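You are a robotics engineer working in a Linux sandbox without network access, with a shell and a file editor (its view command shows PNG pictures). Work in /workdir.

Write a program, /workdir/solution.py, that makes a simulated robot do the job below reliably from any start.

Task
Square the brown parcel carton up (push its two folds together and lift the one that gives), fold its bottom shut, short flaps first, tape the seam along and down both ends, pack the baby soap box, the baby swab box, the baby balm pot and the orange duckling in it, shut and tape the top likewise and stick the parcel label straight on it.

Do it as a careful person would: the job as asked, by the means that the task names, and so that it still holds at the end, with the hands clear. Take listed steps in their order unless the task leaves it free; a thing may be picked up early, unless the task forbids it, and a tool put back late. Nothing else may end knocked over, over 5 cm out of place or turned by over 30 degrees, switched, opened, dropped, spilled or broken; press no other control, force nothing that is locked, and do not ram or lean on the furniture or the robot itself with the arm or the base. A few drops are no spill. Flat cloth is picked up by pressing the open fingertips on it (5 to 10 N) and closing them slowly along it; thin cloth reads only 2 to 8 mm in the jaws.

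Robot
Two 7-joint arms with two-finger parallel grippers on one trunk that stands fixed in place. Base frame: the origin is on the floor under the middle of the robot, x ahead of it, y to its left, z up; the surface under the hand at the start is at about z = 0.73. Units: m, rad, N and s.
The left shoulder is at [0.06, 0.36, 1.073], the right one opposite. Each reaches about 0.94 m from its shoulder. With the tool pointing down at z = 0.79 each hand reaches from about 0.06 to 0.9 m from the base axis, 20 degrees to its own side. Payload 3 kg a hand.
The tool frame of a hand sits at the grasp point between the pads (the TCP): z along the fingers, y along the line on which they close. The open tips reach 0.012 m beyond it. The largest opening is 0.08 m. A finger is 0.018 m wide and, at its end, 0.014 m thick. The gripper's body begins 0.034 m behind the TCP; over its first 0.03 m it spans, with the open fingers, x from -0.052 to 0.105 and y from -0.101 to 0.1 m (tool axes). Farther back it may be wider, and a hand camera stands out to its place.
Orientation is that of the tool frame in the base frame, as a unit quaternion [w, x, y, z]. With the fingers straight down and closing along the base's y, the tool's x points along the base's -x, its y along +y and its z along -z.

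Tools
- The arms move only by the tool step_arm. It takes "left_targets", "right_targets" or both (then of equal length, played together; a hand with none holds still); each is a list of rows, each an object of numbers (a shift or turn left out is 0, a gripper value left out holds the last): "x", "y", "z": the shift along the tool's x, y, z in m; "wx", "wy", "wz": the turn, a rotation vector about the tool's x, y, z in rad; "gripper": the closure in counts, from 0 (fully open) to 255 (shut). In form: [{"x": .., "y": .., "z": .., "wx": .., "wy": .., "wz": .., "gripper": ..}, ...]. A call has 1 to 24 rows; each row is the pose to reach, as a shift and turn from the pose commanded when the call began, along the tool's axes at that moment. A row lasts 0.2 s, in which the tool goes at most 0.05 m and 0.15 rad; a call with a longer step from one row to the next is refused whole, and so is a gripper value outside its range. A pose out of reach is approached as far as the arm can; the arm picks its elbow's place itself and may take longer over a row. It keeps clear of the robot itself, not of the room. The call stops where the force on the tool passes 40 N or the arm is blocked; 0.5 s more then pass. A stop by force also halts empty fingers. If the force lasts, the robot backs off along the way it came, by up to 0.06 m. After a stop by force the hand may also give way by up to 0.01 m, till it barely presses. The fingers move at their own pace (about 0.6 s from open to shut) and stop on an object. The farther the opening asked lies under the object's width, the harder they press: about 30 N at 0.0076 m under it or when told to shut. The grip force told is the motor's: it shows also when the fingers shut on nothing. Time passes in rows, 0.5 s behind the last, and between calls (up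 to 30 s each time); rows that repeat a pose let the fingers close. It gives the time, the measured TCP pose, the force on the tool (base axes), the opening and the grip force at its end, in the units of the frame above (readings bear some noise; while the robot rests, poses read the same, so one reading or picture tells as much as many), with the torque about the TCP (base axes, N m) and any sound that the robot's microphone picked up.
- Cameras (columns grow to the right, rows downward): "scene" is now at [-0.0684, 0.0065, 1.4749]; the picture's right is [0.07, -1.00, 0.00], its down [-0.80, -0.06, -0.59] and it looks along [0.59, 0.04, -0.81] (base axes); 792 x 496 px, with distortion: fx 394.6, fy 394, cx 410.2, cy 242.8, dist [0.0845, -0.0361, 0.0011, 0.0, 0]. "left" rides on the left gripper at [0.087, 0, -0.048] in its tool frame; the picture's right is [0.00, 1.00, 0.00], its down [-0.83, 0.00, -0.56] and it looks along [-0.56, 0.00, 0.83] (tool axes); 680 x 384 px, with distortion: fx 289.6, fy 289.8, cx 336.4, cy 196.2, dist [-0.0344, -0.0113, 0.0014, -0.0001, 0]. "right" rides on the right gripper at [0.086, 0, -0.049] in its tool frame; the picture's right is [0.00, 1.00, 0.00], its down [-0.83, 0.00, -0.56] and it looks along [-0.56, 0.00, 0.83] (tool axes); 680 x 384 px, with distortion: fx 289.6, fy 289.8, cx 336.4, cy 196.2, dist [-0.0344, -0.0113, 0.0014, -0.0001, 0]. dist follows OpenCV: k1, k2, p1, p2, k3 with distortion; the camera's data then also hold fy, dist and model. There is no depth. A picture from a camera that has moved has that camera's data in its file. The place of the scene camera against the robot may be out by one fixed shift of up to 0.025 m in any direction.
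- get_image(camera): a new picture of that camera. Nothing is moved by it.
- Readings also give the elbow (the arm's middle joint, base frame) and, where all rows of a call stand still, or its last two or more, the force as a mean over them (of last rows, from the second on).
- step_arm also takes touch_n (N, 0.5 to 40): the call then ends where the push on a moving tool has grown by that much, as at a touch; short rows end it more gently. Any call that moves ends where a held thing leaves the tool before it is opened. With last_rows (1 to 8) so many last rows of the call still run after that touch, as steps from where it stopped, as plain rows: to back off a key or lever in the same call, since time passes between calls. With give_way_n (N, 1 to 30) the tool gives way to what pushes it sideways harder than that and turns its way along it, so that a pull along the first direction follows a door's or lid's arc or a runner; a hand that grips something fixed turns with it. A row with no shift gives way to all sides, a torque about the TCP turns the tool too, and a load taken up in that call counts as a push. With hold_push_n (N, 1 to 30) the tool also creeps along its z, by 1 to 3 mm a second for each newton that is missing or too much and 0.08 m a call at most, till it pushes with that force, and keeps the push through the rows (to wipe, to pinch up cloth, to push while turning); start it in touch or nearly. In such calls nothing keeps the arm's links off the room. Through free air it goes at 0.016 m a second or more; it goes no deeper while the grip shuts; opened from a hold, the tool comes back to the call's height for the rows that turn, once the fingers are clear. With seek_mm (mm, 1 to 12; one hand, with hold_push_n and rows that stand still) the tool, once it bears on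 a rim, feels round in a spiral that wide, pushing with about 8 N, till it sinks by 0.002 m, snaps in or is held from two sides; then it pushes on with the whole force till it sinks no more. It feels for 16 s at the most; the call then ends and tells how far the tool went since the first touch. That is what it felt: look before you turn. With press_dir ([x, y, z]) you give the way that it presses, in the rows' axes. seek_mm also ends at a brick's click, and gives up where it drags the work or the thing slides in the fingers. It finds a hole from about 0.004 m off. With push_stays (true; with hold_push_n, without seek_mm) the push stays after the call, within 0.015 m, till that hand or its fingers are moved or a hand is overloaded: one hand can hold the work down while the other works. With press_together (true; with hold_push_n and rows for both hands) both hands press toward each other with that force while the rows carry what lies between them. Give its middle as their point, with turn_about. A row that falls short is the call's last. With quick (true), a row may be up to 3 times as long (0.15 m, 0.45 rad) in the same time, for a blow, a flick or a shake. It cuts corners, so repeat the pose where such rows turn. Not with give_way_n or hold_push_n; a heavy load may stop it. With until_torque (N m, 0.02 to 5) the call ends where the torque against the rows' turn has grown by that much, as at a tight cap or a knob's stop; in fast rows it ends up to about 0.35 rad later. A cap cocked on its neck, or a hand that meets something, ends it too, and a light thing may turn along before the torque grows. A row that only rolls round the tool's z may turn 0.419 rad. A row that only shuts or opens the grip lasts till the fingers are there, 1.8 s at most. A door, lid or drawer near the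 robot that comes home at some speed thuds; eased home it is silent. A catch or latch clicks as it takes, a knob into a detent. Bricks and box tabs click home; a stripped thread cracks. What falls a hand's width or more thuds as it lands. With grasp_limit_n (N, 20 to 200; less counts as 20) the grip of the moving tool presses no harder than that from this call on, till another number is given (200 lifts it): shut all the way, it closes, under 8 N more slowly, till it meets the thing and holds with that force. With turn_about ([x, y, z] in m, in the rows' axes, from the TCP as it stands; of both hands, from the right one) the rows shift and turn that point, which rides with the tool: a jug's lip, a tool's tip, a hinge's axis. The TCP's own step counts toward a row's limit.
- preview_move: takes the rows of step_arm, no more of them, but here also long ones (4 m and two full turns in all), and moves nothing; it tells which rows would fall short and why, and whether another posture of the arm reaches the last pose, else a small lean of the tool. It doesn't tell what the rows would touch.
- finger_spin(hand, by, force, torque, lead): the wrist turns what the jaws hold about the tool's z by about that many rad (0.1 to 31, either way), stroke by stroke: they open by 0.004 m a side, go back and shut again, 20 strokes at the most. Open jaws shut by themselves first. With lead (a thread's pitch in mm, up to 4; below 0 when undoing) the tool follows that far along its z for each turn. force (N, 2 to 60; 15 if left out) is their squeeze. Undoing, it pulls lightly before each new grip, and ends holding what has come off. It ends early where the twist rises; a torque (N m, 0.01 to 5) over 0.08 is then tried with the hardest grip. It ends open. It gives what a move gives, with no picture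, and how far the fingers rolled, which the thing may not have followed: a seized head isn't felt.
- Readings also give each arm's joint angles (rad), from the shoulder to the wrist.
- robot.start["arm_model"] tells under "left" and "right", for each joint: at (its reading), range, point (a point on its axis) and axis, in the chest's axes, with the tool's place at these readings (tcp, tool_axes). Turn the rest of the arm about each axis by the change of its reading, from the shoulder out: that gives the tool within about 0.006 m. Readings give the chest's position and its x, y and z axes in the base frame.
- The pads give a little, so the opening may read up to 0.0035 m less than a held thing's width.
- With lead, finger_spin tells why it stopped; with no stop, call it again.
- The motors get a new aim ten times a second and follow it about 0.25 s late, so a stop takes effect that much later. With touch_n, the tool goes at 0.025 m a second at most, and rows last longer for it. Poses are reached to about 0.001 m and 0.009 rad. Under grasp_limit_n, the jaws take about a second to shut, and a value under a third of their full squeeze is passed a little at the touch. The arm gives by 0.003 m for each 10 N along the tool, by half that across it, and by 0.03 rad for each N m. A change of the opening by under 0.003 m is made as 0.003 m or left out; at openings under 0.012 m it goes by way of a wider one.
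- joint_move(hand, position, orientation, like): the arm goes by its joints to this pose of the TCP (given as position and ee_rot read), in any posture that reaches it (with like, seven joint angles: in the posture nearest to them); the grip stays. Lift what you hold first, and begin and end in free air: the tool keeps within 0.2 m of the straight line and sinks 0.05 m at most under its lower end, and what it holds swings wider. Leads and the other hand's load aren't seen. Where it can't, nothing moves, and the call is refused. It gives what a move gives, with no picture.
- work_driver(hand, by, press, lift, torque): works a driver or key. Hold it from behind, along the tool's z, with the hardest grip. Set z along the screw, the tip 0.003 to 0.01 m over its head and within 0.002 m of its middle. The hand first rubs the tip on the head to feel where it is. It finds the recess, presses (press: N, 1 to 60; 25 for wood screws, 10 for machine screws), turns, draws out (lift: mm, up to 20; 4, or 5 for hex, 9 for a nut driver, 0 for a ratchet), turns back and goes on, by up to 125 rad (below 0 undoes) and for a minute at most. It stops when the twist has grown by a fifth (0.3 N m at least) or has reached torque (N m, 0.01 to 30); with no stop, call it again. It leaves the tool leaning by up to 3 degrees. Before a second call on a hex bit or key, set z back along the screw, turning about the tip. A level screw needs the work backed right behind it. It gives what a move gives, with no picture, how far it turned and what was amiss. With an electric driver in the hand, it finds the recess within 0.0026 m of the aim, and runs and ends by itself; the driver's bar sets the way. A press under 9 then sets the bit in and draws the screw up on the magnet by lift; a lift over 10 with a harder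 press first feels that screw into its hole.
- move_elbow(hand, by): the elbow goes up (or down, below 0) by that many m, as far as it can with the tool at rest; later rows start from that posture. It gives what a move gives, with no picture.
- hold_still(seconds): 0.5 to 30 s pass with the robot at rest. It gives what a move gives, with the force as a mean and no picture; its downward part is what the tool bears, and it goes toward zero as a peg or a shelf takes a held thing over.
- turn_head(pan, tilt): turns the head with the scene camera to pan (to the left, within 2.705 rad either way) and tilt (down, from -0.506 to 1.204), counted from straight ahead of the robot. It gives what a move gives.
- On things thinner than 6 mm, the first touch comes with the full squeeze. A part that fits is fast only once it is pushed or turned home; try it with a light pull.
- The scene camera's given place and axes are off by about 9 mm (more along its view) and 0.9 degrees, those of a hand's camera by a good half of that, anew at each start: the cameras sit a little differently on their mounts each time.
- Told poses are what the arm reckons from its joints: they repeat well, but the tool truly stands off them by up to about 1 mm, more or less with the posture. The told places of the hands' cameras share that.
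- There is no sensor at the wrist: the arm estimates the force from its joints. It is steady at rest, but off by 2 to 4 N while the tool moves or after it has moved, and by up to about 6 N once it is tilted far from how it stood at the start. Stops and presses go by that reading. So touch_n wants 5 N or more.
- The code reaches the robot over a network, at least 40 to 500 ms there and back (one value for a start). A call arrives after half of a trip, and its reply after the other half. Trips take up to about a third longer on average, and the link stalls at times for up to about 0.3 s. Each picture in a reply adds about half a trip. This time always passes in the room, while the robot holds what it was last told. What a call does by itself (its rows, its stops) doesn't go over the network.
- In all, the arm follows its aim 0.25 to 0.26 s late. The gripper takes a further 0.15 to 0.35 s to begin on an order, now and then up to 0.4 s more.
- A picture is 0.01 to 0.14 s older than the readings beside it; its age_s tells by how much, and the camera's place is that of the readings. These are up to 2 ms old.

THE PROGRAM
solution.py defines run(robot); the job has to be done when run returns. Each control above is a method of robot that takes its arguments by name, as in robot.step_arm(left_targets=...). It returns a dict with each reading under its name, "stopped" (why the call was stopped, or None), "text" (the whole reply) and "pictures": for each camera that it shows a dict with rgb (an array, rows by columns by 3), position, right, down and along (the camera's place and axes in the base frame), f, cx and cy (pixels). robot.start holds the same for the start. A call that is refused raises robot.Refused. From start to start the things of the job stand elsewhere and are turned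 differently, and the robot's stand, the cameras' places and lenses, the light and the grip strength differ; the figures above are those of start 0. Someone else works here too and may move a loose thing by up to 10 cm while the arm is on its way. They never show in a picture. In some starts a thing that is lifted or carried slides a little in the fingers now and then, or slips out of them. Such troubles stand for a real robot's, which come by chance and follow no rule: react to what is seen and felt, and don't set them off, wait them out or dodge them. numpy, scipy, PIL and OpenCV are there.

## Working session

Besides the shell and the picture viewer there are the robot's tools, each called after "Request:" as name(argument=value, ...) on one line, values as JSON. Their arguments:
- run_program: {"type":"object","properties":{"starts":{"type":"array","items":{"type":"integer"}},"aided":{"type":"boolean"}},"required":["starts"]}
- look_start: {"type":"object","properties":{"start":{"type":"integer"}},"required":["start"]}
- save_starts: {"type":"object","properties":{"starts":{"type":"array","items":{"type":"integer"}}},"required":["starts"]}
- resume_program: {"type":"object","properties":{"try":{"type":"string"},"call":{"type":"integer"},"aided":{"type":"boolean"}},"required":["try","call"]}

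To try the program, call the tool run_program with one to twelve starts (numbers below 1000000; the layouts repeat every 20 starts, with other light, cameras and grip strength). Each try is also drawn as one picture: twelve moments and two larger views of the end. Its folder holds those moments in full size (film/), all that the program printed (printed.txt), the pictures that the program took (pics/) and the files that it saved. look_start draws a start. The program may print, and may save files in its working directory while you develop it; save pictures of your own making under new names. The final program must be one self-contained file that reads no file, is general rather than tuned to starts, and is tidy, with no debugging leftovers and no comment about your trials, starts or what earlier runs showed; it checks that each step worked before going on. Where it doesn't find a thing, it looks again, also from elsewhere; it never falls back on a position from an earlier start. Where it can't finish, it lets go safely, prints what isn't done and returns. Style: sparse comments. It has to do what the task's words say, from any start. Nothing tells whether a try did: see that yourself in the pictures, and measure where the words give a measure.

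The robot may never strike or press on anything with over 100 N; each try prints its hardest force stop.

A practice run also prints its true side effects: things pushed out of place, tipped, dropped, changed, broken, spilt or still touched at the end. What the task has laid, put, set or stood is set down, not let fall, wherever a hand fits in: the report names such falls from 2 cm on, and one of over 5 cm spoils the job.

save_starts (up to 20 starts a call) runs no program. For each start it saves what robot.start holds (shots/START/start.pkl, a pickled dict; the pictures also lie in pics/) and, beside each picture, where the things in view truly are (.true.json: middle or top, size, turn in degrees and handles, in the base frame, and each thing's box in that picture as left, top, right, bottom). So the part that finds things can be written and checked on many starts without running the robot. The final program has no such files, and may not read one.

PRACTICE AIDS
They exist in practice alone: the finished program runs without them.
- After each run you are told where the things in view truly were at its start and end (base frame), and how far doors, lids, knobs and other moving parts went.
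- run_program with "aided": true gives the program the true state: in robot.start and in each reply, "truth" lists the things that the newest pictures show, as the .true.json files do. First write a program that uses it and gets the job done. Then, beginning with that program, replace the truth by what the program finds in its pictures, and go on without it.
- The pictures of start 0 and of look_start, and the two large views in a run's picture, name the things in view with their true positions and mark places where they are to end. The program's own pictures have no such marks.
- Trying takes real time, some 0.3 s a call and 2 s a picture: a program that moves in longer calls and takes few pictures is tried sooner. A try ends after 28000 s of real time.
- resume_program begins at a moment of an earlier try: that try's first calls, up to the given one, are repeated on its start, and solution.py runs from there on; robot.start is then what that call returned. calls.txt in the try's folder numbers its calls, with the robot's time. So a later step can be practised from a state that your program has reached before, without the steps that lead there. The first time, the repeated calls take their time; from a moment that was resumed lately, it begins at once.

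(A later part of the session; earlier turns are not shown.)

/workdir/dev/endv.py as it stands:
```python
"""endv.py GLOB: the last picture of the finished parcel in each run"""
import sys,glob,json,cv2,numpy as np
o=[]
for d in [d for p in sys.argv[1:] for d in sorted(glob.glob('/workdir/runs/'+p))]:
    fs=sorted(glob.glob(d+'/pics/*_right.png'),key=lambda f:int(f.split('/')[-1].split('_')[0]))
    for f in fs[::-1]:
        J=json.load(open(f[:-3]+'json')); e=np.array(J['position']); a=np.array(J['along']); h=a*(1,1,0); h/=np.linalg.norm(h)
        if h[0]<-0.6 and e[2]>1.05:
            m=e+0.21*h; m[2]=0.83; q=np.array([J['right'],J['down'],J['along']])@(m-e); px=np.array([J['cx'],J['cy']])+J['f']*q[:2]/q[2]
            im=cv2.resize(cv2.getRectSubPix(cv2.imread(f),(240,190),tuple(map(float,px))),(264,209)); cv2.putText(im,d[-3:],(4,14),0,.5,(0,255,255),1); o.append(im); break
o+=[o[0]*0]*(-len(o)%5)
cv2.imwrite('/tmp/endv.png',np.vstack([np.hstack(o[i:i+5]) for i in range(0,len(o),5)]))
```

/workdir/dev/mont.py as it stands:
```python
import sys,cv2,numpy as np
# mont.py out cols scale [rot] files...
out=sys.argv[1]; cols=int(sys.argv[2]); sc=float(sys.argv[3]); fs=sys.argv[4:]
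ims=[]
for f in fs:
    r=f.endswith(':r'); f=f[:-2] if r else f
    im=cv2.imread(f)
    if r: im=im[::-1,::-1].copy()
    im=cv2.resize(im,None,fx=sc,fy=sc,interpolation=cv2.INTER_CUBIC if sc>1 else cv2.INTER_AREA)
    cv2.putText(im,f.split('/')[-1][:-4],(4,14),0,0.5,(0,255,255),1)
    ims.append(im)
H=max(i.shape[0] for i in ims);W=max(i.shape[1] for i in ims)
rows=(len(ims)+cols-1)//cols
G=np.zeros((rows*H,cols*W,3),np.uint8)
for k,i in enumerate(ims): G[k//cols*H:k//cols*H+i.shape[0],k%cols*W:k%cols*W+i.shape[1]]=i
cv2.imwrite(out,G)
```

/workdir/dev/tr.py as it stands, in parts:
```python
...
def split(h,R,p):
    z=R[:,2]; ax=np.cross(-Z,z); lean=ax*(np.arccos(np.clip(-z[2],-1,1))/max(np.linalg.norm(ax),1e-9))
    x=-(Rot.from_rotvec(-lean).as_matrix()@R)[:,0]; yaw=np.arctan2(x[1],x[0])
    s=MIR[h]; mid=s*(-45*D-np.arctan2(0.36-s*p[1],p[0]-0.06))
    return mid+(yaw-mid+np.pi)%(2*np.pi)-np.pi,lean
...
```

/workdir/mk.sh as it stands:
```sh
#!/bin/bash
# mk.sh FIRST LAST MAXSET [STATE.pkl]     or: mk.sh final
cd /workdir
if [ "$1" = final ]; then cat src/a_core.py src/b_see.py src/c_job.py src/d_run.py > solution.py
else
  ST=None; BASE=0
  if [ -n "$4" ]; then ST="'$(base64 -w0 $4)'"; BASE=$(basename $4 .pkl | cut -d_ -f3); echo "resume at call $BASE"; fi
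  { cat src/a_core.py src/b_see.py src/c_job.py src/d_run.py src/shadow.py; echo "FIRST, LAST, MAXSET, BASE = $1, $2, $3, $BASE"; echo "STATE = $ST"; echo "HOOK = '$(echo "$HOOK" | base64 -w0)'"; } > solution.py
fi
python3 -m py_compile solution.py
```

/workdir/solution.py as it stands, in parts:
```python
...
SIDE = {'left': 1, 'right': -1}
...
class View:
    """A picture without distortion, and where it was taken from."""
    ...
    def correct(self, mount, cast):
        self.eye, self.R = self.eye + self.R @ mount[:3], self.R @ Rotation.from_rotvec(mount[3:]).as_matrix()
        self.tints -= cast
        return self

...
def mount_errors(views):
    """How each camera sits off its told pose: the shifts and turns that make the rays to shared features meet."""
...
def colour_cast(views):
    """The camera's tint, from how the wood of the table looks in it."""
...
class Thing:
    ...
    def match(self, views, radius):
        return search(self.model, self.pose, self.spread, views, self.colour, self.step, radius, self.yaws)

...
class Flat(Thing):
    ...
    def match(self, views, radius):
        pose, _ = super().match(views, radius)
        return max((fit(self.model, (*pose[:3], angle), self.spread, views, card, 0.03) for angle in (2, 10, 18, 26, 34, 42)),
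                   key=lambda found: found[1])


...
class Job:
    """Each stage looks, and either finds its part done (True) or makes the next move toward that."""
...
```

View /tmp/m.png

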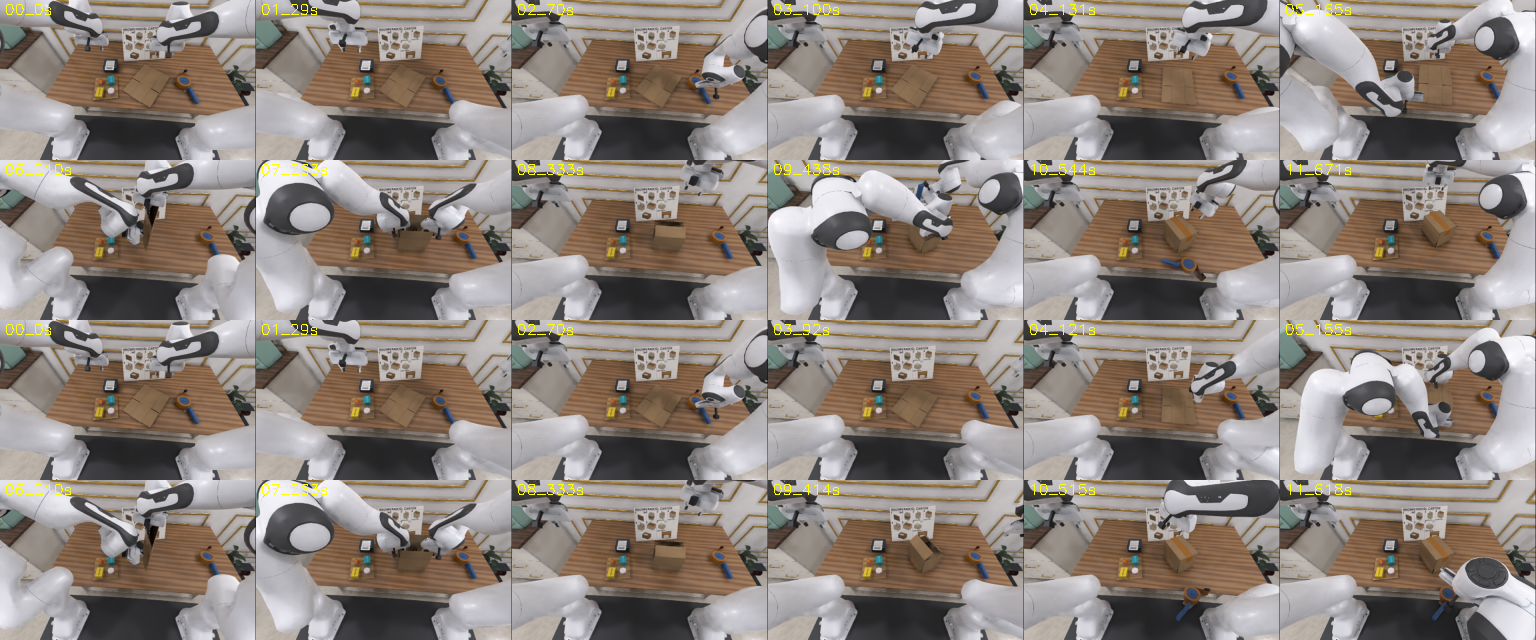

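```bash
cd /workdir && ./mk.sh final && cp solution.py old/final_144.py && rm -rf src_144 && cp -r src src_144 && diff old/final_135.py solution.py; grep -nE "open\(|truth|pickle|#" solution.py; python3 -m pyflakes solution.py 2>/dev/null; awk 'length>135' solution.py | wc -l
```

```text
507a508,512
> def middle_of(parts):
>     points = np.vstack(parts)
>     return (points.min(0) + points.max(0)) / 2
> 
> 
514a520
>         pose[:2] += (middle_of(model(guess)) - middle_of(model(pose)))[:2]
619,620c625
<         points = np.vstack(self.model(self.pose))
<         return (points.min(0) + points.max(0)) / 2
---
>         return middle_of(self.model(self.pose))
670c675,679
<         self.pose, self.roll, self.pitch, self.least_share = pose, roll, pitch, 0.38 if roll else FOUND
---
>         self.pose, self.roll, self.pitch, self.on_edge = pose, roll, pitch, abs(roll) == 90
>         self.least_share = 0.38 if roll else FOUND
> 
>     def axes(self):
>         return rot(Z, self.yaw) @ rot(Y, -self.pitch)
673,674c682,683
<         """On the middle line of its handle, if it lies flat."""
<         return placed(self.pose, [vec(x, 0.033, 0.029)])[0]
---
>         """On the middle line of its handle."""
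>         return self.model(self.pose)[0].mean(0) + (x + 0.2285) * self.axes() @ X
683c692
<         return [Gun(self.pose, *lie) for lie in ((180, 0), (-90, 21), (-90, -30), (90, 0))] + [self]
---
>         return [Gun(self.pose, *lie) for lie in ((180, 0), (-90, 21), (-90, -30), (-90, -43), (90, 0))] + [self]
981c990,992
<         if abs(gun.roll) == 90:
---
>         if gun.on_edge and posture('right', (gun.hub(), gun.axes() @ down(0)))[1] < 0.24:
>             self.pull_clear(gun)
>         elif gun.on_edge:
984c995,999
<             self.drag(gun)
---
>             ahead, aside, _ = gun.hub() - self.tape_spot
>             if ahead < -0.12 and aside > -0.18:
>                 self.bring(self.carton, self.carton.yaw, self.tape_spot + 0.1 * X, 0.004)
>             else:
>                 self.drag(gun)
1023a1039,1050
> 
>     def pull_clear(self, gun):
>         """It stands on an edge too near the robot: slide it past the carton by its handle."""
>         tail, way = gun.point(-0.26), (self.tape_spot + vec(0.03, -0.33, 0) - gun.hub()) * (1, 1, 0)
>         grasp = tail, down(gun.yaw + easier_half('right', tail, gun.yaw))
>         self.travel({'right': shifted(grasp, 0.06 * Z)}, grip=50)
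>         if self.move({'right': grasp}, speed=0.025, touch_n=10) or self.arms.grip('right', SHUT) < 0.025:
>             raise Setback('the gun is not in the hand')
>         self.move({'right': [shifted(grasp, way * (0.15, 0.6, 0)), shifted(grasp, way)]}, speed=0.04)
>         gun.pose[:2] += way[:2]
>         self.arms.grip('right', 50)
>         self.arms.rise(['right'], CLEAR)
15:TIP = 0.012                     # fingertips beyond the TCP
16:CLEAR = 1.08                    # TCP height at which a hand passes over everything
17:BOARD = 0.008                   # thickness of the gift board
18:FOUND = 0.5                     # share of an outline that has to agree with the pictures
19:PATIENCE = 6                    # setbacks after which a stage is given up
20:SURVEY = {                      # x, y, yaw and tilt of the hand
265:# Shapes. A model maps its parameters (x, y, yaw, ...) to convex parts, each a list of points.
330:# Colours. Each maps log(R/G), log(G/B) and the brightness to evidence from -1 to 1.
468:    x = np.zeros(len(guess) + 1)    # in units of spread; the last is how far the blur swells the outline
982:    # The tape gun
1115:    # Squaring up
1129:            self.break_open(self.flat)
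1152:    def break_open(self, flat):
1229:    # Flaps
1337:    # Turning the carton
1370:        # The fingers slip along the walls, so it is pushed across itself only: once before the turn and once after.
1422:    # Tape
1471:        # The gun gives in the jaws: it presses on a wall only while it is pushed ever farther in.
1493:    # Packing
1613:    # The label
1667:            # It has sprung up and hides the carton's far end: lay it anew.
0
```

Request:
run_program(starts=[270,271,272,273,274,275,276,277,278,279])

```text
start 270: the program ran to its end; ended at 1494 s after 726 calls; force stops 0; side effects: none; picture: runs/144_start270/film.png
truly, at the start (base frame, m): brown parcel carton middle [0.549, -0.197, 0.732], turned 11.0 degrees; baby soap box middle [0.57, 0.155, 0.754], turned -72.0 degrees; brown parcel carton inside top [0.559, -0.245, 0.808], turned 11.0 degrees; baby swab box middle [0.534, 0.021, 0.759], turned -62.0 degrees; baby balm pot middle [0.49, 0.119, 0.758], turned -156.0 degrees; orange duckling middle [0.614, 0.057, 0.761], turned 134.0 degrees; parcel label middle [0.734, 0.09, 0.805], turned -88.0 degrees; brown parcel carton left bottom flap middle [0.537, -0.291, 0.738], turned to 0.0 degrees (shut 90.0, open 0.0); label feeder middle [0.76, 0.091, 0.767], turned -88.0 degrees; brown parcel carton front bottom flap middle [0.568, -0.289, 0.732], turned to 0.0 degrees (shut 90.0, open 0.0); brown parcel carton left wall middle [0.52, -0.203, 0.738], turned to 2.0 degrees (shut 90.0, open 0.0); gift board middle [0.554, 0.087, 0.734], turned -156.0 degrees; brown parcel carton back bottom flap middle [0.715, -0.259, 0.741], turned to 0.0 degrees (shut 90.0, open 0.0); blue tape gun middle [0.636, -0.567,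 0.759], turned 14.0 degrees; brown parcel carton left top flap middle [0.502, -0.115, 0.738], turned to 0.0 degrees (shut 90.0, open 0.0); brown parcel carton back top flap middle [0.677, -0.075, 0.741], turned to 0.0 degrees (shut 90.0, open 0.0)
truly, at the end (base frame, m): brown parcel carton middle [0.448, -0.268, 0.788], turned 165.0 degrees; parcel label middle [0.486, -0.169, 0.845], turned -106.0 degrees; blue tape gun middle [0.634, -0.567, 0.759], turned 15.0 degrees
truly, parts that move: brown parcel carton left bottom flap turns from 90 (shut) to 0 (open) degrees: 0 at the start, 0 to 112.2 on the way, 89.7 at the end; brown parcel carton front bottom flap turns from 90 (shut) to 0 (open) degrees: 0 at the start, -0.2 to 90.3 on the way, 90 at the end; brown parcel carton left wall turns from 90 (shut) to 0 (open) degrees: 2 at the start, 2 to 135 on the way, 89.7 at the end; brown parcel carton back bottom flap turns from 90 (shut) to 0 (open) degrees: 0 at the start, -13.6 to 90.3 on the way, 90 at the end; brown parcel carton left top flap turns from 90 (shut) to 0 (open) degrees: 0 at the start, -80.6 to 109.7 on the way, 89.9 at the end; brown parcel carton back top flap turns from 90 (shut) to 0 (open) degrees: 0 at the start, -79.7 to 90.3 on the way, 90.2 at the end; brown parcel carton back wall turns from 90 (shut) to 0 (open) degrees: 178 at the start, 45 to 178 on the way, 90.3 at the end; brown parcel carton front top flap turns from 90 (shut) to 0 (open) degrees: 0 at the start, -78.5 to 90.3 on the way, 90.1 at the end
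While trying to open the top: the carton has been moved
While trying to pack the baby soap box: the baby soap box has been moved
The parcel is packed, taped and labelled.

start 271: the program ran to its end; ended at 1394 s after 696 calls; force stops 0; side effects: none; picture: runs/144_start271/film.png
truly, at the start (base frame, m): baby soap box middle [0.389, 0.242, 0.754], turned -36.0 degrees; brown parcel carton inside top [0.442, -0.311, 0.808], turned 48.0 degrees; baby swab box middle [0.439, 0.113, 0.759], turned -26.0 degrees; baby balm pot middle [0.346, 0.166, 0.758], turned -120.0 degrees; orange duckling middle [0.482, 0.189, 0.761], turned 170.0 degrees; parcel label middle [0.624, 0.174, 0.805], turned -110.0 degrees; brown parcel carton left bottom flap middle [0.452, -0.36, 0.738], turned to 0.0 degrees (shut 90.0, open 0.0); brown parcel carton left wall middle [0.385, -0.3, 0.738], turned to 2.0 degrees (shut 90.0, open 0.0); brown parcel carton front bottom flap middle [0.475, -0.34, 0.732], turned to 0.0 degrees (shut 90.0, open 0.0); gift board middle [0.416, 0.178, 0.734], turned -120.0 degrees; brown parcel carton left top flap middle [0.319, -0.24, 0.738], turned to 0.0 degrees (shut 90.0, open 0.0); brown parcel carton back top flap middle [0.436, -0.103, 0.741], turned to 0.0 degrees (shut 90.0, open 0.0); brown parcel carton front top flap middle [0.336, -0.215, 0.732], turned to 0.0 degrees (shut 90.0, open 0.0); brown parcel carton back bottom flap middle [0.576, -0.229, 0.741], turned to 0.0 degrees (shut 90.0, open 0.0); brown parcel carton back wall middle [0.506, -0.166, 0.741], turned to 178.0 degrees (shut 90.0, open 0.0); blue tape gun middle [0.461, -0.536, 0.759], turned -3.0 degrees
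truly, at the end (base frame, m): brown parcel carton middle [0.44, -0.231, 0.787], turned 165.0 degrees; parcel label middle [0.468, -0.126, 0.845], turned -105.0 degrees; blue tape gun middle [0.462, -0.535, 0.759], turned -2.0 degrees
truly, parts that move: brown parcel carton left bottom flap turns from 90 (shut) to 0 (open) degrees: 0 at the start, 0 to 113.7 on the way, 89.7 at the end; brown parcel carton left wall turns from 90 (shut) to 0 (open) degrees: 2 at the start, 2 to 135 on the way, 89.7 at the end; brown parcel carton front bottom flap turns from 90 (shut) to 0 (open) degrees: 0 at the start, -0.3 to 90.3 on the way, 90 at the end; brown parcel carton left top flap turns from 90 (shut) to 0 (open) degrees: 0 at the start, -80.1 to 109.9 on the way, 89.9 at the end; brown parcel carton back top flap turns from 90 (shut) to 0 (open) degrees: 0 at the start, -79.5 to 90.3 on the way, 90.2 at the end; brown parcel carton front top flap turns from 90 (shut) to 0 (open) degrees: 0 at the start, -79.4 to 90.3 on the way, 90.1 at the end; brown parcel carton back bottom flap turns from 90 (shut) to 0 (open) degrees: 0 at the start, -13.8 to 90.3 on the way, 90 at the end; brown parcel carton back wall turns from 90 (shut) to 0 (open) degrees: 178 at the start, 45 to 178 on the way, 90.3 at the end
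The parcel is packed, taped and labelled.

start 272: the program ran to its end; ended at 1496 s after 667 calls; force stops 0; side effects: none; picture: runs/144_start272/film.png
truly, at the start (base frame, m): brown parcel carton middle [0.473, -0.128, 0.732], turned 40.0 degrees; baby soap box middle [0.451, 0.334, 0.754], turned -73.0 degrees; brown parcel carton inside top [0.505, -0.166, 0.808], turned 40.0 degrees; baby swab box middle [0.411, 0.202, 0.759], turned -63.0 degrees; baby balm pot middle [0.37, 0.301, 0.758], turned -157.0 degrees; orange duckling middle [0.492, 0.236, 0.761], turned 133.0 degrees; parcel label middle [0.708, 0.15, 0.805], turned -100.0 degrees; brown parcel carton left bottom flap middle [0.508, -0.216, 0.738], turned to 0.0 degrees (shut 90.0, open 0.0); gift board middle [0.432, 0.267, 0.734], turned -157.0 degrees; brown parcel carton front bottom flap middle [0.533, -0.2, 0.732], turned to 0.0 degrees (shut 90.0, open 0.0); brown parcel carton left wall middle [0.45, -0.148, 0.738], turned to 2.0 degrees (shut 90.0, open 0.0); brown parcel carton back top flap middle [0.527, 0.04, 0.741], turned to 0.0 degrees (shut 90.0, open 0.0); brown parcel carton right top flap middle [0.552, 0.057, 0.734], turned to -0.0 degrees (shut 90.0, open 0.0); brown parcel carton back bottom flap middle [0.648, -0.103, 0.741], turned to 0.0 degrees (shut 90.0, open 0.0); blue tape gun middle [0.47, -0.471, 0.759], turned 16.0 degrees; brown parcel carton left top flap middle [0.392, -0.079, 0.738], turned to 0.0 degrees (shut 90.0, open 0.0)
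truly, at the end (base frame, m): brown parcel carton middle [0.442, -0.23, 0.787], turned 165.0 degrees; parcel label middle [0.472, -0.129, 0.845], turned -105.0 degrees; blue tape gun middle [0.471, -0.472, 0.759], turned 16.0 degrees
truly, parts that move: brown parcel carton left bottom flap turns from 90 (shut) to 0 (open) degrees: 0 at the start, 0 to 113 on the way, 89.7 at the end; brown parcel carton front bottom flap turns from 90 (shut) to 0 (open) degrees: 0 at the start, 0 to 90.3 on the way, 90 at the end; brown parcel carton left wall turns from 90 (shut) to 0 (open) degrees: 2 at the start, 2 to 135 on the way, 89.2 at the end; brown parcel carton back top flap turns from 90 (shut) to 0 (open) degrees: 0 at the start, -79.9 to 90.3 on the way, 90.2 at the end; brown parcel carton right top flap turns from 90 (shut) to 0 (open) degrees: -0 at the start, -80.6 to 113.6 on the way, 89.9 at the end; brown parcel carton back bottom flap turns from 90 (shut) to 0 (open) degrees: 0 at the start, -25.4 to 90.3 on the way, 90 at the end; brown parcel carton left top flap turns from 90 (shut) to 0 (open) degrees: 0 at the start, -80.5 to 111.8 on the way, 89.9 at the end; brown parcel carton back wall turns from 90 (shut) to 0 (open) degrees: 178 at the start, 45 to 178 on the way, 90.8 at the end
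The parcel is packed, taped and labelled.

start 273: the program ran to its end; ended at 2123 s after 1050 calls; force stops 0; side effects: pc gun is still touched; picture: runs/144_start273/film.png
truly, at the start (base frame, m): brown parcel carton middle [0.405, -0.237, 0.732], turned 31.0 degrees; baby soap box middle [0.452, 0.323, 0.754], turned -102.0 degrees; brown parcel carton inside top [0.431, -0.28, 0.808], turned 31.0 degrees; baby swab box middle [0.354, 0.225, 0.759], turned -92.0 degrees; baby balm pot middle [0.364, 0.331, 0.758], turned 174.0 degrees; orange duckling middle [0.441, 0.216, 0.761], turned 104.0 degrees; parcel label middle [0.588, 0.157, 0.805], turned -108.0 degrees; label feeder middle [0.613, 0.149, 0.767], turned -108.0 degrees; brown parcel carton back bottom flap middle [0.582, -0.242, 0.741], turned to 0.0 degrees (shut 90.0, open 0.0); brown parcel carton right bottom flap middle [0.606, -0.223, 0.734], turned to -0.0 degrees (shut 90.0, open 0.0); brown parcel carton back wall middle [0.534, -0.161, 0.741], turned to 178.0 degrees (shut 90.0, open 0.0); brown parcel carton right wall middle [0.56, -0.145, 0.734], turned to 2.0 degrees (shut 90.0, open 0.0); brown parcel carton front bottom flap middle [0.453, -0.318, 0.732], turned to 0.0 degrees (shut 90.0, open 0.0); brown parcel carton left bottom flap middle [0.425, -0.33, 0.738], turned to 0.0 degrees (shut 90.0, open 0.0); brown parcel carton back top flap middle [0.486, -0.08, 0.741], turned to 0.0 degrees (shut 90.0, open 0.0); brown parcel carton left wall middle [0.38, -0.253, 0.738], turned to 2.0 degrees (shut 90.0, open 0.0)
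truly, at the end (base frame, m): brown parcel carton middle [0.441, -0.201, 0.787], turned 165.0 degrees; parcel label middle [0.473, -0.1, 0.845], turned -105.0 degrees; blue tape gun middle [0.258, -0.448, 0.76], turned 145.0 degrees; gift board middle [0.404, 0.272, 0.734], turned 174.0 degrees
truly, parts that move: brown parcel carton back bottom flap turns from 90 (shut) to 0 (open) degrees: 0 at the start, -17.3 to 90.3 on the way, 90 at the end; brown parcel carton right bottom flap turns from 90 (shut) to 0 (open) degrees: -0 at the start, -0.1 to 114 on the way, 89.7 at the end; brown parcel carton back wall turns from 90 (shut) to 0 (open) degrees: 178 at the start, 45 to 178 on the way, 90.1 at the end; brown parcel carton right wall turns from 90 (shut) to 0 (open) degrees: 2 at the start, 2 to 89.9 on the way, 89.9 at the end; brown parcel carton front bottom flap turns from 90 (shut) to 0 (open) degrees: 0 at the start, -0.3 to 90.3 on the way, 90 at the end; brown parcel carton left bottom flap turns from 90 (shut) to 0 (open) degrees: 0 at the start, 0 to 114 on the way, 89.7 at the end; brown parcel carton back top flap turns from 90 (shut) to 0 (open) degrees: 0 at the start, -79.6 to 90.3 on the way, 90.2 at the end; brown parcel carton left wall turns from 90 (shut) to 0 (open) degrees: 2 at the start, 2 to 135 on the way, 89.9 at the end
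While trying to lay the tape gun aside: stopped in row 5 (right hand): the held thing left the tool; the commanded pose is now the measured one
While trying to tape the bottom: stopped in row 3 (right hand): the held thing left the tool; the commanded pose is now the measured one
While trying to pack the baby soap box: stopped in row 4 (left hand): the held thing left the tool; the commanded pose is now the measured one
While trying to put the tape gun back: the tape gun has been moved
While trying to put the tape gun back: the tape gun has been moved
Not done: put the tape gun back

start 274: the program ran to its end; ended at 1677 s after 782 calls; force stops 0; side effects: none; picture: runs/144_start274/film.png
truly, at the start (base frame, m): brown parcel carton middle [0.563, -0.013, 0.732], turned 9.0 degrees; baby soap box middle [0.516, 0.205, 0.754], turned 130.0 degrees; brown parcel carton inside top [0.571, -0.062, 0.808], turned 9.0 degrees; baby swab box middle [0.5, 0.343, 0.759], turned 140.0 degrees; baby balm pot middle [0.577, 0.269, 0.758], turned 46.0 degrees; orange duckling middle [0.439, 0.28, 0.761], turned -24.0 degrees; parcel label middle [0.734, 0.281, 0.805], turned -68.0 degrees; brown parcel carton back bottom flap middle [0.726, -0.081, 0.741], turned to 0.0 degrees (shut 90.0, open 0.0); brown parcel carton front bottom flap middle [0.578, -0.106, 0.732], turned to 0.0 degrees (shut 90.0, open 0.0); brown parcel carton left bottom flap middle [0.548, -0.107, 0.738], turned to 0.0 degrees (shut 90.0, open 0.0); brown parcel carton back wall middle [0.711, 0.011, 0.741], turned to 178.0 degrees (shut 90.0, open 0.0); gift board middle [0.506, 0.275, 0.734], turned 46.0 degrees; brown parcel carton left wall middle [0.533, -0.018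, 0.738], turned to 2.0 degrees (shut 90.0, open 0.0); parcel leaflet middle [0.937, -0.151, 0.863], turned -96.0 degrees; brown parcel carton back top flap middle [0.695, 0.104, 0.741], turned to 0.0 degrees (shut 90.0, open 0.0); brown parcel carton front top flap middle [0.547, 0.079, 0.732], turned to 0.0 degrees (shut 90.0, open 0.0)
truly, at the end (base frame, m): brown parcel carton middle [0.441, -0.23, 0.787], turned 165.0 degrees; parcel label middle [0.471, -0.13, 0.845], turned -105.0 degrees
truly, parts that move: brown parcel carton back bottom flap turns from 90 (shut) to 0 (open) degrees: 0 at the start, -12.9 to 90.3 on the way, 90 at the end; brown parcel carton front bottom flap turns from 90 (shut) to 0 (open) degrees: 0 at the start, -0.4 to 90.3 on the way, 90 at the end; brown parcel carton left bottom flap turns from 90 (shut) to 0 (open) degrees: 0 at the start, 0 to 113.4 on the way, 89.7 at the end; brown parcel carton back wall turns from 90 (shut) to 0 (open) degrees: 178 at the start, 45 to 178 on the way, 90.4 at the end; brown parcel carton left wall turns from 90 (shut) to 0 (open) degrees: 2 at the start, 2 to 135 on the way, 89.6 at the end; brown parcel carton back top flap turns from 90 (shut) to 0 (open) degrees: 0 at the start, -80 to 90.3 on the way, 90.2 at the end; brown parcel carton front top flap turns from 90 (shut) to 0 (open) degrees: 0 at the start, -79.4 to 90.3 on the way, 90.2 at the end; brown parcel carton left top flap turns from 90 (shut) to 0 (open) degrees: 0 at the start, -80.2 to 111 on the way, 89.9 at the end
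While trying to tape the bottom: stopped in row 13 (right hand): the held thing left the tool; the commanded pose is now the measured one
The parcel is packed, taped and labelled.

start 275: the program ran to its end; ended at 2113 s after 828 calls; force stops 0; side effects: none; picture: runs/144_start275/film.png
truly, at the start (base frame, m): brown parcel carton middle [0.494, -0.199, 0.732], turned -15.0 degrees; baby soap box middle [0.432, 0.116, 0.754], turned 23.0 degrees; brown parcel carton inside top [0.481, -0.247, 0.808], turned -15.0 degrees; baby swab box middle [0.568, 0.09, 0.759], turned 33.0 degrees; baby balm pot middle [0.474, 0.039, 0.758], turned -61.0 degrees; orange duckling middle [0.525, 0.167, 0.761], turned -131.0 degrees; parcel label middle [0.747, 0.16, 0.805], turned -65.0 degrees; label feeder middle [0.771, 0.171, 0.767], turned -65.0 degrees; blue tape gun middle [0.565, -0.462, 0.759], turned -15.0 degrees; brown parcel carton front bottom flap middle [0.469, -0.29, 0.732], turned to 0.0 degrees (shut 90.0, open 0.0); brown parcel carton left bottom flap middle [0.441, -0.278, 0.738], turned to 0.0 degrees (shut 90.0, open 0.0); brown parcel carton back bottom flap middle [0.614, -0.329, 0.741], turned to 0.0 degrees (shut 90.0, open 0.0); gift board middle [0.501, 0.105, 0.734], turned -61.0 degrees; brown parcel carton left wall middle [0.465, -0.191, 0.738], turned to 2.0 degrees (shut 90.0, open 0.0); brown parcel carton back wall middle [0.639, -0.239, 0.741], turned to 178.0 degrees (shut 90.0, open 0.0); brown parcel carton left top flap middle [0.489, -0.104, 0.738], turned to 0.0 degrees (shut 90.0, open 0.0)
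truly, at the end (base frame, m): brown parcel carton middle [0.443, -0.254, 0.787], turned 165.0 degrees; parcel label middle [0.473, -0.153, 0.845], turned -105.0 degrees; blue tape gun middle [0.565, -0.462, 0.759], turned -16.0 degrees
truly, parts that move: brown parcel carton front bottom flap turns from 90 (shut) to 0 (open) degrees: 0 at the start, -0.3 to 90.3 on the way, 90 at the end; brown parcel carton left bottom flap turns from 90 (shut) to 0 (open) degrees: 0 at the start, 0 to 113.3 on the way, 89.7 at the end; brown parcel carton back bottom flap turns from 90 (shut) to 0 (open) degrees: 0 at the start, -24.4 to 90.3 on the way, 90 at the end; brown parcel carton left wall turns from 90 (shut) to 0 (open) degrees: 2 at the start, 2 to 135 on the way, 89.3 at the end; brown parcel carton back wall turns from 90 (shut) to 0 (open) degrees: 178 at the start, 45 to 178 on the way, 90.7 at the end; brown parcel carton left top flap turns from 90 (shut) to 0 (open) degrees: 0 at the start, -81.1 to 109.4 on the way, 89.9 at the end; brown parcel carton front top flap turns from 90 (shut) to 0 (open) degrees: 0 at the start, -79 to 90.3 on the way, 90.1 at the end; brown parcel carton back top flap turns from 90 (shut) to 0 (open) degrees: 0 at the start, -79.3 to 90.3 on the way, 90.2 at the end
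While trying to tape the bottom: stopped in row 18 (right hand): the held thing left the tool; the commanded pose is now the measured one
While trying to pack the baby soap box: stopped in row 6 (left hand): the held thing left the tool; the commanded pose is now the measured one
While trying to pack the baby balm pot: stopped in row 4 (left hand): the held thing left the tool; the commanded pose is now the measured one
The parcel is packed, taped and labelled.

start 276: the program ran to its end; ended at 1589 s after 689 calls; force stops 0; side effects: none; picture: runs/144_start276/film.png
truly, at the start (base frame, m): brown parcel carton middle [0.476, -0.196, 0.732], turned -10.0 degrees; baby soap box middle [0.514, 0.284, 0.754], turned -81.0 degrees; brown parcel carton inside top [0.467, -0.244, 0.808], turned -10.0 degrees; baby swab box middle [0.457, 0.157, 0.759], turned -71.0 degrees; baby balm pot middle [0.43, 0.261, 0.758], turned -165.0 degrees; orange duckling middle [0.542, 0.18, 0.761], turned 125.0 degrees; parcel label middle [0.686, 0.091, 0.805], turned -96.0 degrees; gift board middle [0.487, 0.219, 0.734], turned -165.0 degrees; label feeder middle [0.712, 0.089, 0.767], turned -96.0 degrees; brown parcel carton back wall middle [0.623, -0.223, 0.741], turned to 178.0 degrees (shut 90.0, open 0.0); brown parcel carton back bottom flap middle [0.607, -0.315, 0.741], turned to 0.0 degrees (shut 90.0, open 0.0); brown parcel carton back top flap middle [0.64, -0.13, 0.741], turned to 0.0 degrees (shut 90.0, open 0.0); brown parcel carton left wall middle [0.446, -0.19, 0.738], turned to 2.0 degrees (shut 90.0, open 0.0); brown parcel carton front bottom flap middle [0.459, -0.288, 0.732], turned to 0.0 degrees (shut 90.0, open 0.0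); brown parcel carton right top flap middle [0.669, -0.14, 0.734], turned to -0.0 degrees (shut 90.0, open 0.0); brown parcel carton left bottom flap middle [0.43, -0.279, 0.738], turned to 0.0 degrees (shut 90.0, open 0.0)
truly, at the end (base frame, m): brown parcel carton middle [0.442, -0.23, 0.787], turned 165.0 degrees; parcel label middle [0.474, -0.128, 0.845], turned -105.0 degrees; blue tape gun middle [0.516, -0.493, 0.759], turned 3.0 degrees
truly, parts that move: brown parcel carton back wall turns from 90 (shut) to 0 (open) degrees: 178 at the start, 45 to 178 on the way, 90.4 at the end; brown parcel carton back bottom flap turns from 90 (shut) to 0 (open) degrees: 0 at the start, -14.7 to 90.3 on the way, 90 at the end; brown parcel carton back top flap turns from 90 (shut) to 0 (open) degrees: 0 at the start, -79.7 to 90.3 on the way, 90.2 at the end; brown parcel carton left wall turns from 90 (shut) to 0 (open) degrees: 2 at the start, 2 to 135 on the way, 89.6 at the end; brown parcel carton front bottom flap turns from 90 (shut) to 0 (open) degrees: 0 at the start, -0.4 to 90.3 on the way, 90 at the end; brown parcel carton right top flap turns from 90 (shut) to 0 (open) degrees: -0 at the start, -79.6 to 112.1 on the way, 89.9 at the end; brown parcel carton left bottom flap turns from 90 (shut) to 0 (open) degrees: 0 at the start, 0 to 112.7 on the way, 89.7 at the end; brown parcel carton front top flap turns from 90 (shut) to 0 (open) degrees: 0 at the start, -79.2 to 90.3 on the way, 90.2 at the end
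The parcel is packed, taped and labelled.

start 277: the program ran to its end; ended at 1552 s after 738 calls; force stops 0; side effects: none; picture: runs/144_start277/film.png
truly, at the start (base frame, m): brown parcel carton middle [0.496, -0.028, 0.732], turned -39.0 degrees; baby soap box middle [0.393, 0.289, 0.754], turned -1.0 degrees; brown parcel carton inside top [0.465, -0.066, 0.808], turned -39.0 degrees; baby swab box middle [0.506, 0.209, 0.759], turned 9.0 degrees; baby balm pot middle [0.4, 0.201, 0.758], turned -85.0 degrees; orange duckling middle [0.499, 0.297, 0.761], turned -155.0 degrees; parcel label middle [0.715, 0.323, 0.805], turned -54.0 degrees; brown parcel carton back wall middle [0.613, -0.121, 0.741], turned to 178.0 degrees (shut 90.0, open 0.0); brown parcel carton back bottom flap middle [0.554, -0.195, 0.741], turned to 0.0 degrees (shut 90.0, open 0.0); label feeder middle [0.735, 0.339, 0.767], turned -54.0 degrees; gift board middle [0.451, 0.25, 0.734], turned -85.0 degrees; brown parcel carton back top flap middle [0.672, -0.048, 0.741], turned to 0.0 degrees (shut 90.0, open 0.0); brown parcel carton front bottom flap middle [0.437, -0.101, 0.732], turned to 0.0 degrees (shut 90.0, open 0.0); brown parcel carton left wall middle [0.473, -0.009, 0.738], turned to 2.0 degrees (shut 90.0, open 0.0); brown parcel carton left bottom flap middle [0.416, -0.079, 0.738], turned to 0.0 degrees (shut 90.0, open 0.0); brown parcel carton front top flap middle [0.555, 0.046, 0.732], turned to 0.0 degrees (shut 90.0, open 0.0)
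truly, at the end (base frame, m): brown parcel carton middle [0.451, -0.219, 0.787], turned 165.0 degrees; parcel label middle [0.474, -0.117, 0.845], turned -106.0 degrees
truly, parts that move: brown parcel carton back wall turns from 90 (shut) to 0 (open) degrees: 178 at the start, 45 to 178 on the way, 90.4 at the end; brown parcel carton back bottom flap turns from 90 (shut) to 0 (open) degrees: 0 at the start, -14.7 to 90.3 on the way, 90 at the end; brown parcel carton back top flap turns from 90 (shut) to 0 (open) degrees: 0 at the start, -79.3 to 90.3 on the way, 90.2 at the end; brown parcel carton front bottom flap turns from 90 (shut) to 0 (open) degrees: 0 at the start, -0.7 to 90.3 on the way, 90 at the end; brown parcel carton left wall turns from 90 (shut) to 0 (open) degrees: 2 at the start, 2 to 135 on the way, 89.6 at the end; brown parcel carton left bottom flap turns from 90 (shut) to 0 (open) degrees: 0 at the start, 0 to 112.7 on the way, 89.7 at the end; brown parcel carton front top flap turns from 90 (shut) to 0 (open) degrees: 0 at the start, -79.2 to 90.3 on the way, 90.1 at the end; brown parcel carton left top flap turns from 90 (shut) to 0 (open) degrees: 0 at the start, -80.8 to 111.6 on the way, 89.9 at the end
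While trying to stick the label on: the carton has been moved
The parcel is packed, taped and labelled.

start 278: the program ran to its end; ended at 1565 s after 671 calls; force stops 0; side effects: none; picture: runs/144_start278/film.png
truly, at the start (base frame, m): brown parcel carton middle [0.43, -0.16, 0.732], turned -18.0 degrees; baby soap box middle [0.495, 0.124, 0.754], turned -175.0 degrees; brown parcel carton inside top [0.415, -0.207, 0.808], turned -18.0 degrees; baby swab box middle [0.373, 0.189, 0.759], turned -165.0 degrees; baby balm pot middle [0.478, 0.21, 0.758], turned 101.0 degrees; orange duckling middle [0.39, 0.103, 0.761], turned 31.0 degrees; parcel label middle [0.631, 0.278, 0.805], turned -118.0 degrees; brown parcel carton back wall middle [0.573, -0.207, 0.741], turned to 178.0 degrees (shut 90.0, open 0.0); brown parcel carton back bottom flap middle [0.543, -0.296, 0.741], turned to 0.0 degrees (shut 90.0, open 0.0); brown parcel carton back top flap middle [0.602, -0.118, 0.741], turned to 0.0 degrees (shut 90.0, open 0.0); gift board middle [0.433, 0.155, 0.734], turned 101.0 degrees; brown parcel carton left wall middle [0.402, -0.151, 0.738], turned to 2.0 degrees (shut 90.0, open 0.0); label feeder middle [0.654, 0.266, 0.767], turned -118.0 degrees; brown parcel carton front bottom flap middle [0.401, -0.249, 0.732], turned to 0.0 degrees (shut 90.0, open 0.0); brown parcel carton left bottom flap middle [0.373, -0.236, 0.738], turned to 0.0 degrees (shut 90.0, open 0.0); brown parcel carton front top flap middle [0.459, -0.071, 0.732], turned to 0.0 degrees (shut 90.0, open 0.0)
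truly, at the end (base frame, m): brown parcel carton middle [0.442, -0.229, 0.787], turned 165.0 degrees; parcel label middle [0.472, -0.129, 0.845], turned -105.0 degrees; blue tape gun middle [0.454, -0.413, 0.759], turned -7.0 degrees
truly, parts that move: brown parcel carton back wall turns from 90 (shut) to 0 (open) degrees: 178 at the start, 45 to 178 on the way, 90.3 at the end; brown parcel carton back bottom flap turns from 90 (shut) to 0 (open) degrees: 0 at the start, -24.3 to 90.3 on the way, 90 at the end; brown parcel carton back top flap turns from 90 (shut) to 0 (open) degrees: 0 at the start, -79.9 to 90.3 on the way, 90.2 at the end; brown parcel carton left wall turns from 90 (shut) to 0 (open) degrees: 2 at the start, 2 to 135 on the way, 89.7 at the end; brown parcel carton front bottom flap turns from 90 (shut) to 0 (open) degrees: 0 at the start, -0.3 to 90.3 on the way, 90 at the end; brown parcel carton left bottom flap turns from 90 (shut) to 0 (open) degrees: 0 at the start, 0 to 113.7 on the way, 89.7 at the end; brown parcel carton front top flap turns from 90 (shut) to 0 (open) degrees: 0 at the start, -79.3 to 90.3 on the way, 90.1 at the end; brown parcel carton left top flap turns from 90 (shut) to 0 (open) degrees: 0 at the start, -80.3 to 113.3 on the way, 89.9 at the end
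The parcel is packed, taped and labelled.

start 279: the program ran to its end; ended at 1776 s after 736 calls; force stops 0; side effects: none; picture: runs/144_start279/film.png
truly, at the start (base frame, m): brown parcel carton middle [0.496, -0.112, 0.732], turned 0.0 degrees; baby soap box middle [0.394, 0.339, 0.754], turned 5.0 degrees; brown parcel carton inside top [0.496, -0.161, 0.808], turned 0.0 degrees; baby swab box middle [0.516, 0.273, 0.759], turned 15.0 degrees; baby balm pot middle [0.411, 0.252, 0.758], turned -79.0 degrees; orange duckling middle [0.499, 0.359, 0.761], turned -149.0 degrees; parcel label middle [0.673, 0.148, 0.805], turned -67.0 degrees; gift board middle [0.456, 0.307, 0.734], turned -79.0 degrees; label feeder middle [0.696, 0.158, 0.767], turned -67.0 degrees; brown parcel carton back bottom flap middle [0.646, -0.205, 0.741], turned to 0.0 degrees (shut 90.0, open 0.0); brown parcel carton back wall middle [0.645, -0.112, 0.741], turned to 178.0 degrees (shut 90.0, open 0.0); brown parcel carton front bottom flap middle [0.496, -0.206, 0.732], turned to 0.0 degrees (shut 90.0, open 0.0); brown parcel carton back top flap middle [0.645, -0.018, 0.741], turned to 0.0 degrees (shut 90.0, open 0.0); brown parcel carton left bottom flap middle [0.466, -0.202, 0.738], turned to 0.0 degrees (shut 90.0, open 0.0); brown parcel carton left wall middle [0.465, -0.112, 0.738], turned to 2.0 degrees (shut 90.0, open 0.0); brown parcel carton front top flap middle [0.495, -0.018, 0.732], turned to 0.0 degrees (shut 90.0, open 0.0)
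truly, at the end (base frame, m): brown parcel carton middle [0.446, -0.23, 0.787], turned 165.0 degrees; parcel label middle [0.473, -0.128, 0.845], turned -105.0 degrees; blue tape gun middle [0.467, -0.399, 0.759], turned -6.0 degrees; gift board middle [0.456, 0.307, 0.734], turned -79.0 degrees
truly, parts that move: brown parcel carton back bottom flap turns from 90 (shut) to 0 (open) degrees: 0 at the start, -24.2 to 90.3 on the way, 90 at the end; brown parcel carton back wall turns from 90 (shut) to 0 (open) degrees: 178 at the start, 45 to 178 on the way, 90.2 at the end; brown parcel carton front bottom flap turns from 90 (shut) to 0 (open) degrees: 0 at the start, -0.1 to 90.3 on the way, 90 at the end; brown parcel carton back top flap turns from 90 (shut) to 0 (open) degrees: 0 at the start, -79.6 to 90.3 on the way, 90.2 at the end; brown parcel carton left bottom flap turns from 90 (shut) to 0 (open) degrees: 0 at the start, 0 to 113.4 on the way, 89.7 at the end; brown parcel carton left wall turns from 90 (shut) to 0 (open) degrees: 2 at the start, 2 to 135 on the way, 89.8 at the end; brown parcel carton front top flap turns from 90 (shut) to 0 (open) degrees: 0 at the start, -78.9 to 90.3 on the way, 90.1 at the end; brown parcel carton left top flap turns from 90 (shut) to 0 (open) degrees: 0 at the start, -80.5 to 110.8 on the way, 89.9 at the end
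While trying to pack the orange duckling: the orange duckling has been moved
While trying to put the tape gun back: stopped in row 6 (right hand): the held thing left the tool; the commanded pose is now the measured one
The parcel is packed, taped and labelled.
```

```bash
cd /workdir && rm -f /tmp/fin.png /tmp/endv.png; python3 dev/fin.py '144_start27*'; python3 dev/endv.py '144_start27*'
```

```text
(780, 1820, 3)
```

View /tmp/fin.png

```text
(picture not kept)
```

View /tmp/endv.png

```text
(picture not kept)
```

```bash
cd /workdir && cmp solution.py old/final_144.py && ls runs/144_start273/pics | grep png | head -24 | tr '\n' ' '; cat > dev/s273.py <<'EOF'
import sys, json, glob, pickle, numpy as np
from PIL import Image
exec(open(sys.argv[1]).read())
class R: start = pickle.load(open(glob.glob('/workdir/shots/*/start.pkl')[0], 'rb'))
for D in sorted(glob.glob('/workdir/runs/' + sys.argv[2] + '/pics/')):
    def load(name):
        d = json.load(open(D + name + '.json'))
        d['rgb'] = np.array(Image.open(D + name + '.png').convert('RGB'))
        return View(name.split('_')[1], d)
    names = [n for n in sorted((f.split('/')[-1][:-4] for f in glob.glob(D + '*.png')), key=lambda n: int(n.split('_')[0])) if not n.startswith('000')][:12]
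    sv = [load(n) for n in names]
    m = mount_errors(sv)
    err = {c: (m[c], colour_cast([v for v in sv if v.camera == c])) for c in SIDE}
    sv = [v.correct(*err[v.camera]) for v in sv]
    job = Job(R)
    out = []
    for thing in (job.flat, job.gun):
        pose, share = thing.match([v for v in sv if v.camera == thing.hand], 0.3)
        out += [thing.name, pose.round(3).tolist(), round(share, 2)]
    print(D.split('/')[-3], *out)
EOF
(timeout 250 python3 dev/s273.py old/final_144.py '144_start27[3479]' > /tmp/a.txt 2>&1 &) ; timeout 250 python3 dev/s273.py old/final_135.py '144_start27[3479]' > /tmp/b.txt 2>&1; sleep 5; echo new; cat /tmp/a.txt; echo old; cat /tmp/b.txt; python3 dev/mont.py /tmp/m.png 3 0.7 runs/144_start273/film/00_*.png runs/144_start273/film/1[01]_*.png runs/144_start279/film/11_*.png runs/144_start274/film/00_*.png runs/144_start274/film/11_*.png runs/144_start277/film/00_*.png runs/144_start277/film/11_*.png
```

```text
000_left.png 000_right.png 000_scene.png 006_right.png 008_right.png 011_right.png 013_right.png 016_right.png 019_right.png 023_left.png 025_left.png 027_left.png 030_left.png 032_left.png 035_left.png 040_right.png 045_right.png 048_right.png 051_right.png 053_right.png 056_right.png 060_right.png 065_right.png 077_right.png new
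144_start273 carton [0.315, -0.289, 30.862, 2.778] 0.79 tape gun [0.113, -0.381, 167.021] 0.94
144_start274 carton [0.459, -0.031, 9.401, 2.967] 0.77 tape gun [0.682, -0.418, -1.564] 0.84
144_start277 carton [0.415, 0.039, -38.557, 1.555] 0.87 tape gun [0.723, -0.396, 3.858] 0.74
144_start279 carton [0.39, -0.111, 0.221, 2.618] 0.83 tape gun [0.601, -0.465, -6.38] 0.89
old
144_start273 carton [0.315, -0.289, 30.869, 2.505] 0.79 tape gun [0.543, -0.548, -13.041] 0.9
144_start274 carton [0.459, -0.03, 9.198, 3.218] 0.79 tape gun [0.682, -0.418, -1.564] 0.84
144_start277 carton [0.415, 0.039, -38.616, 1.429] 0.86 tape gun [0.723, -0.396, 3.858] 0.74
144_start279 carton [0.39, -0.112, 0.188, 2.157] 0.83 tape gun [0.601, -0.465, -6.381] 0.89
```

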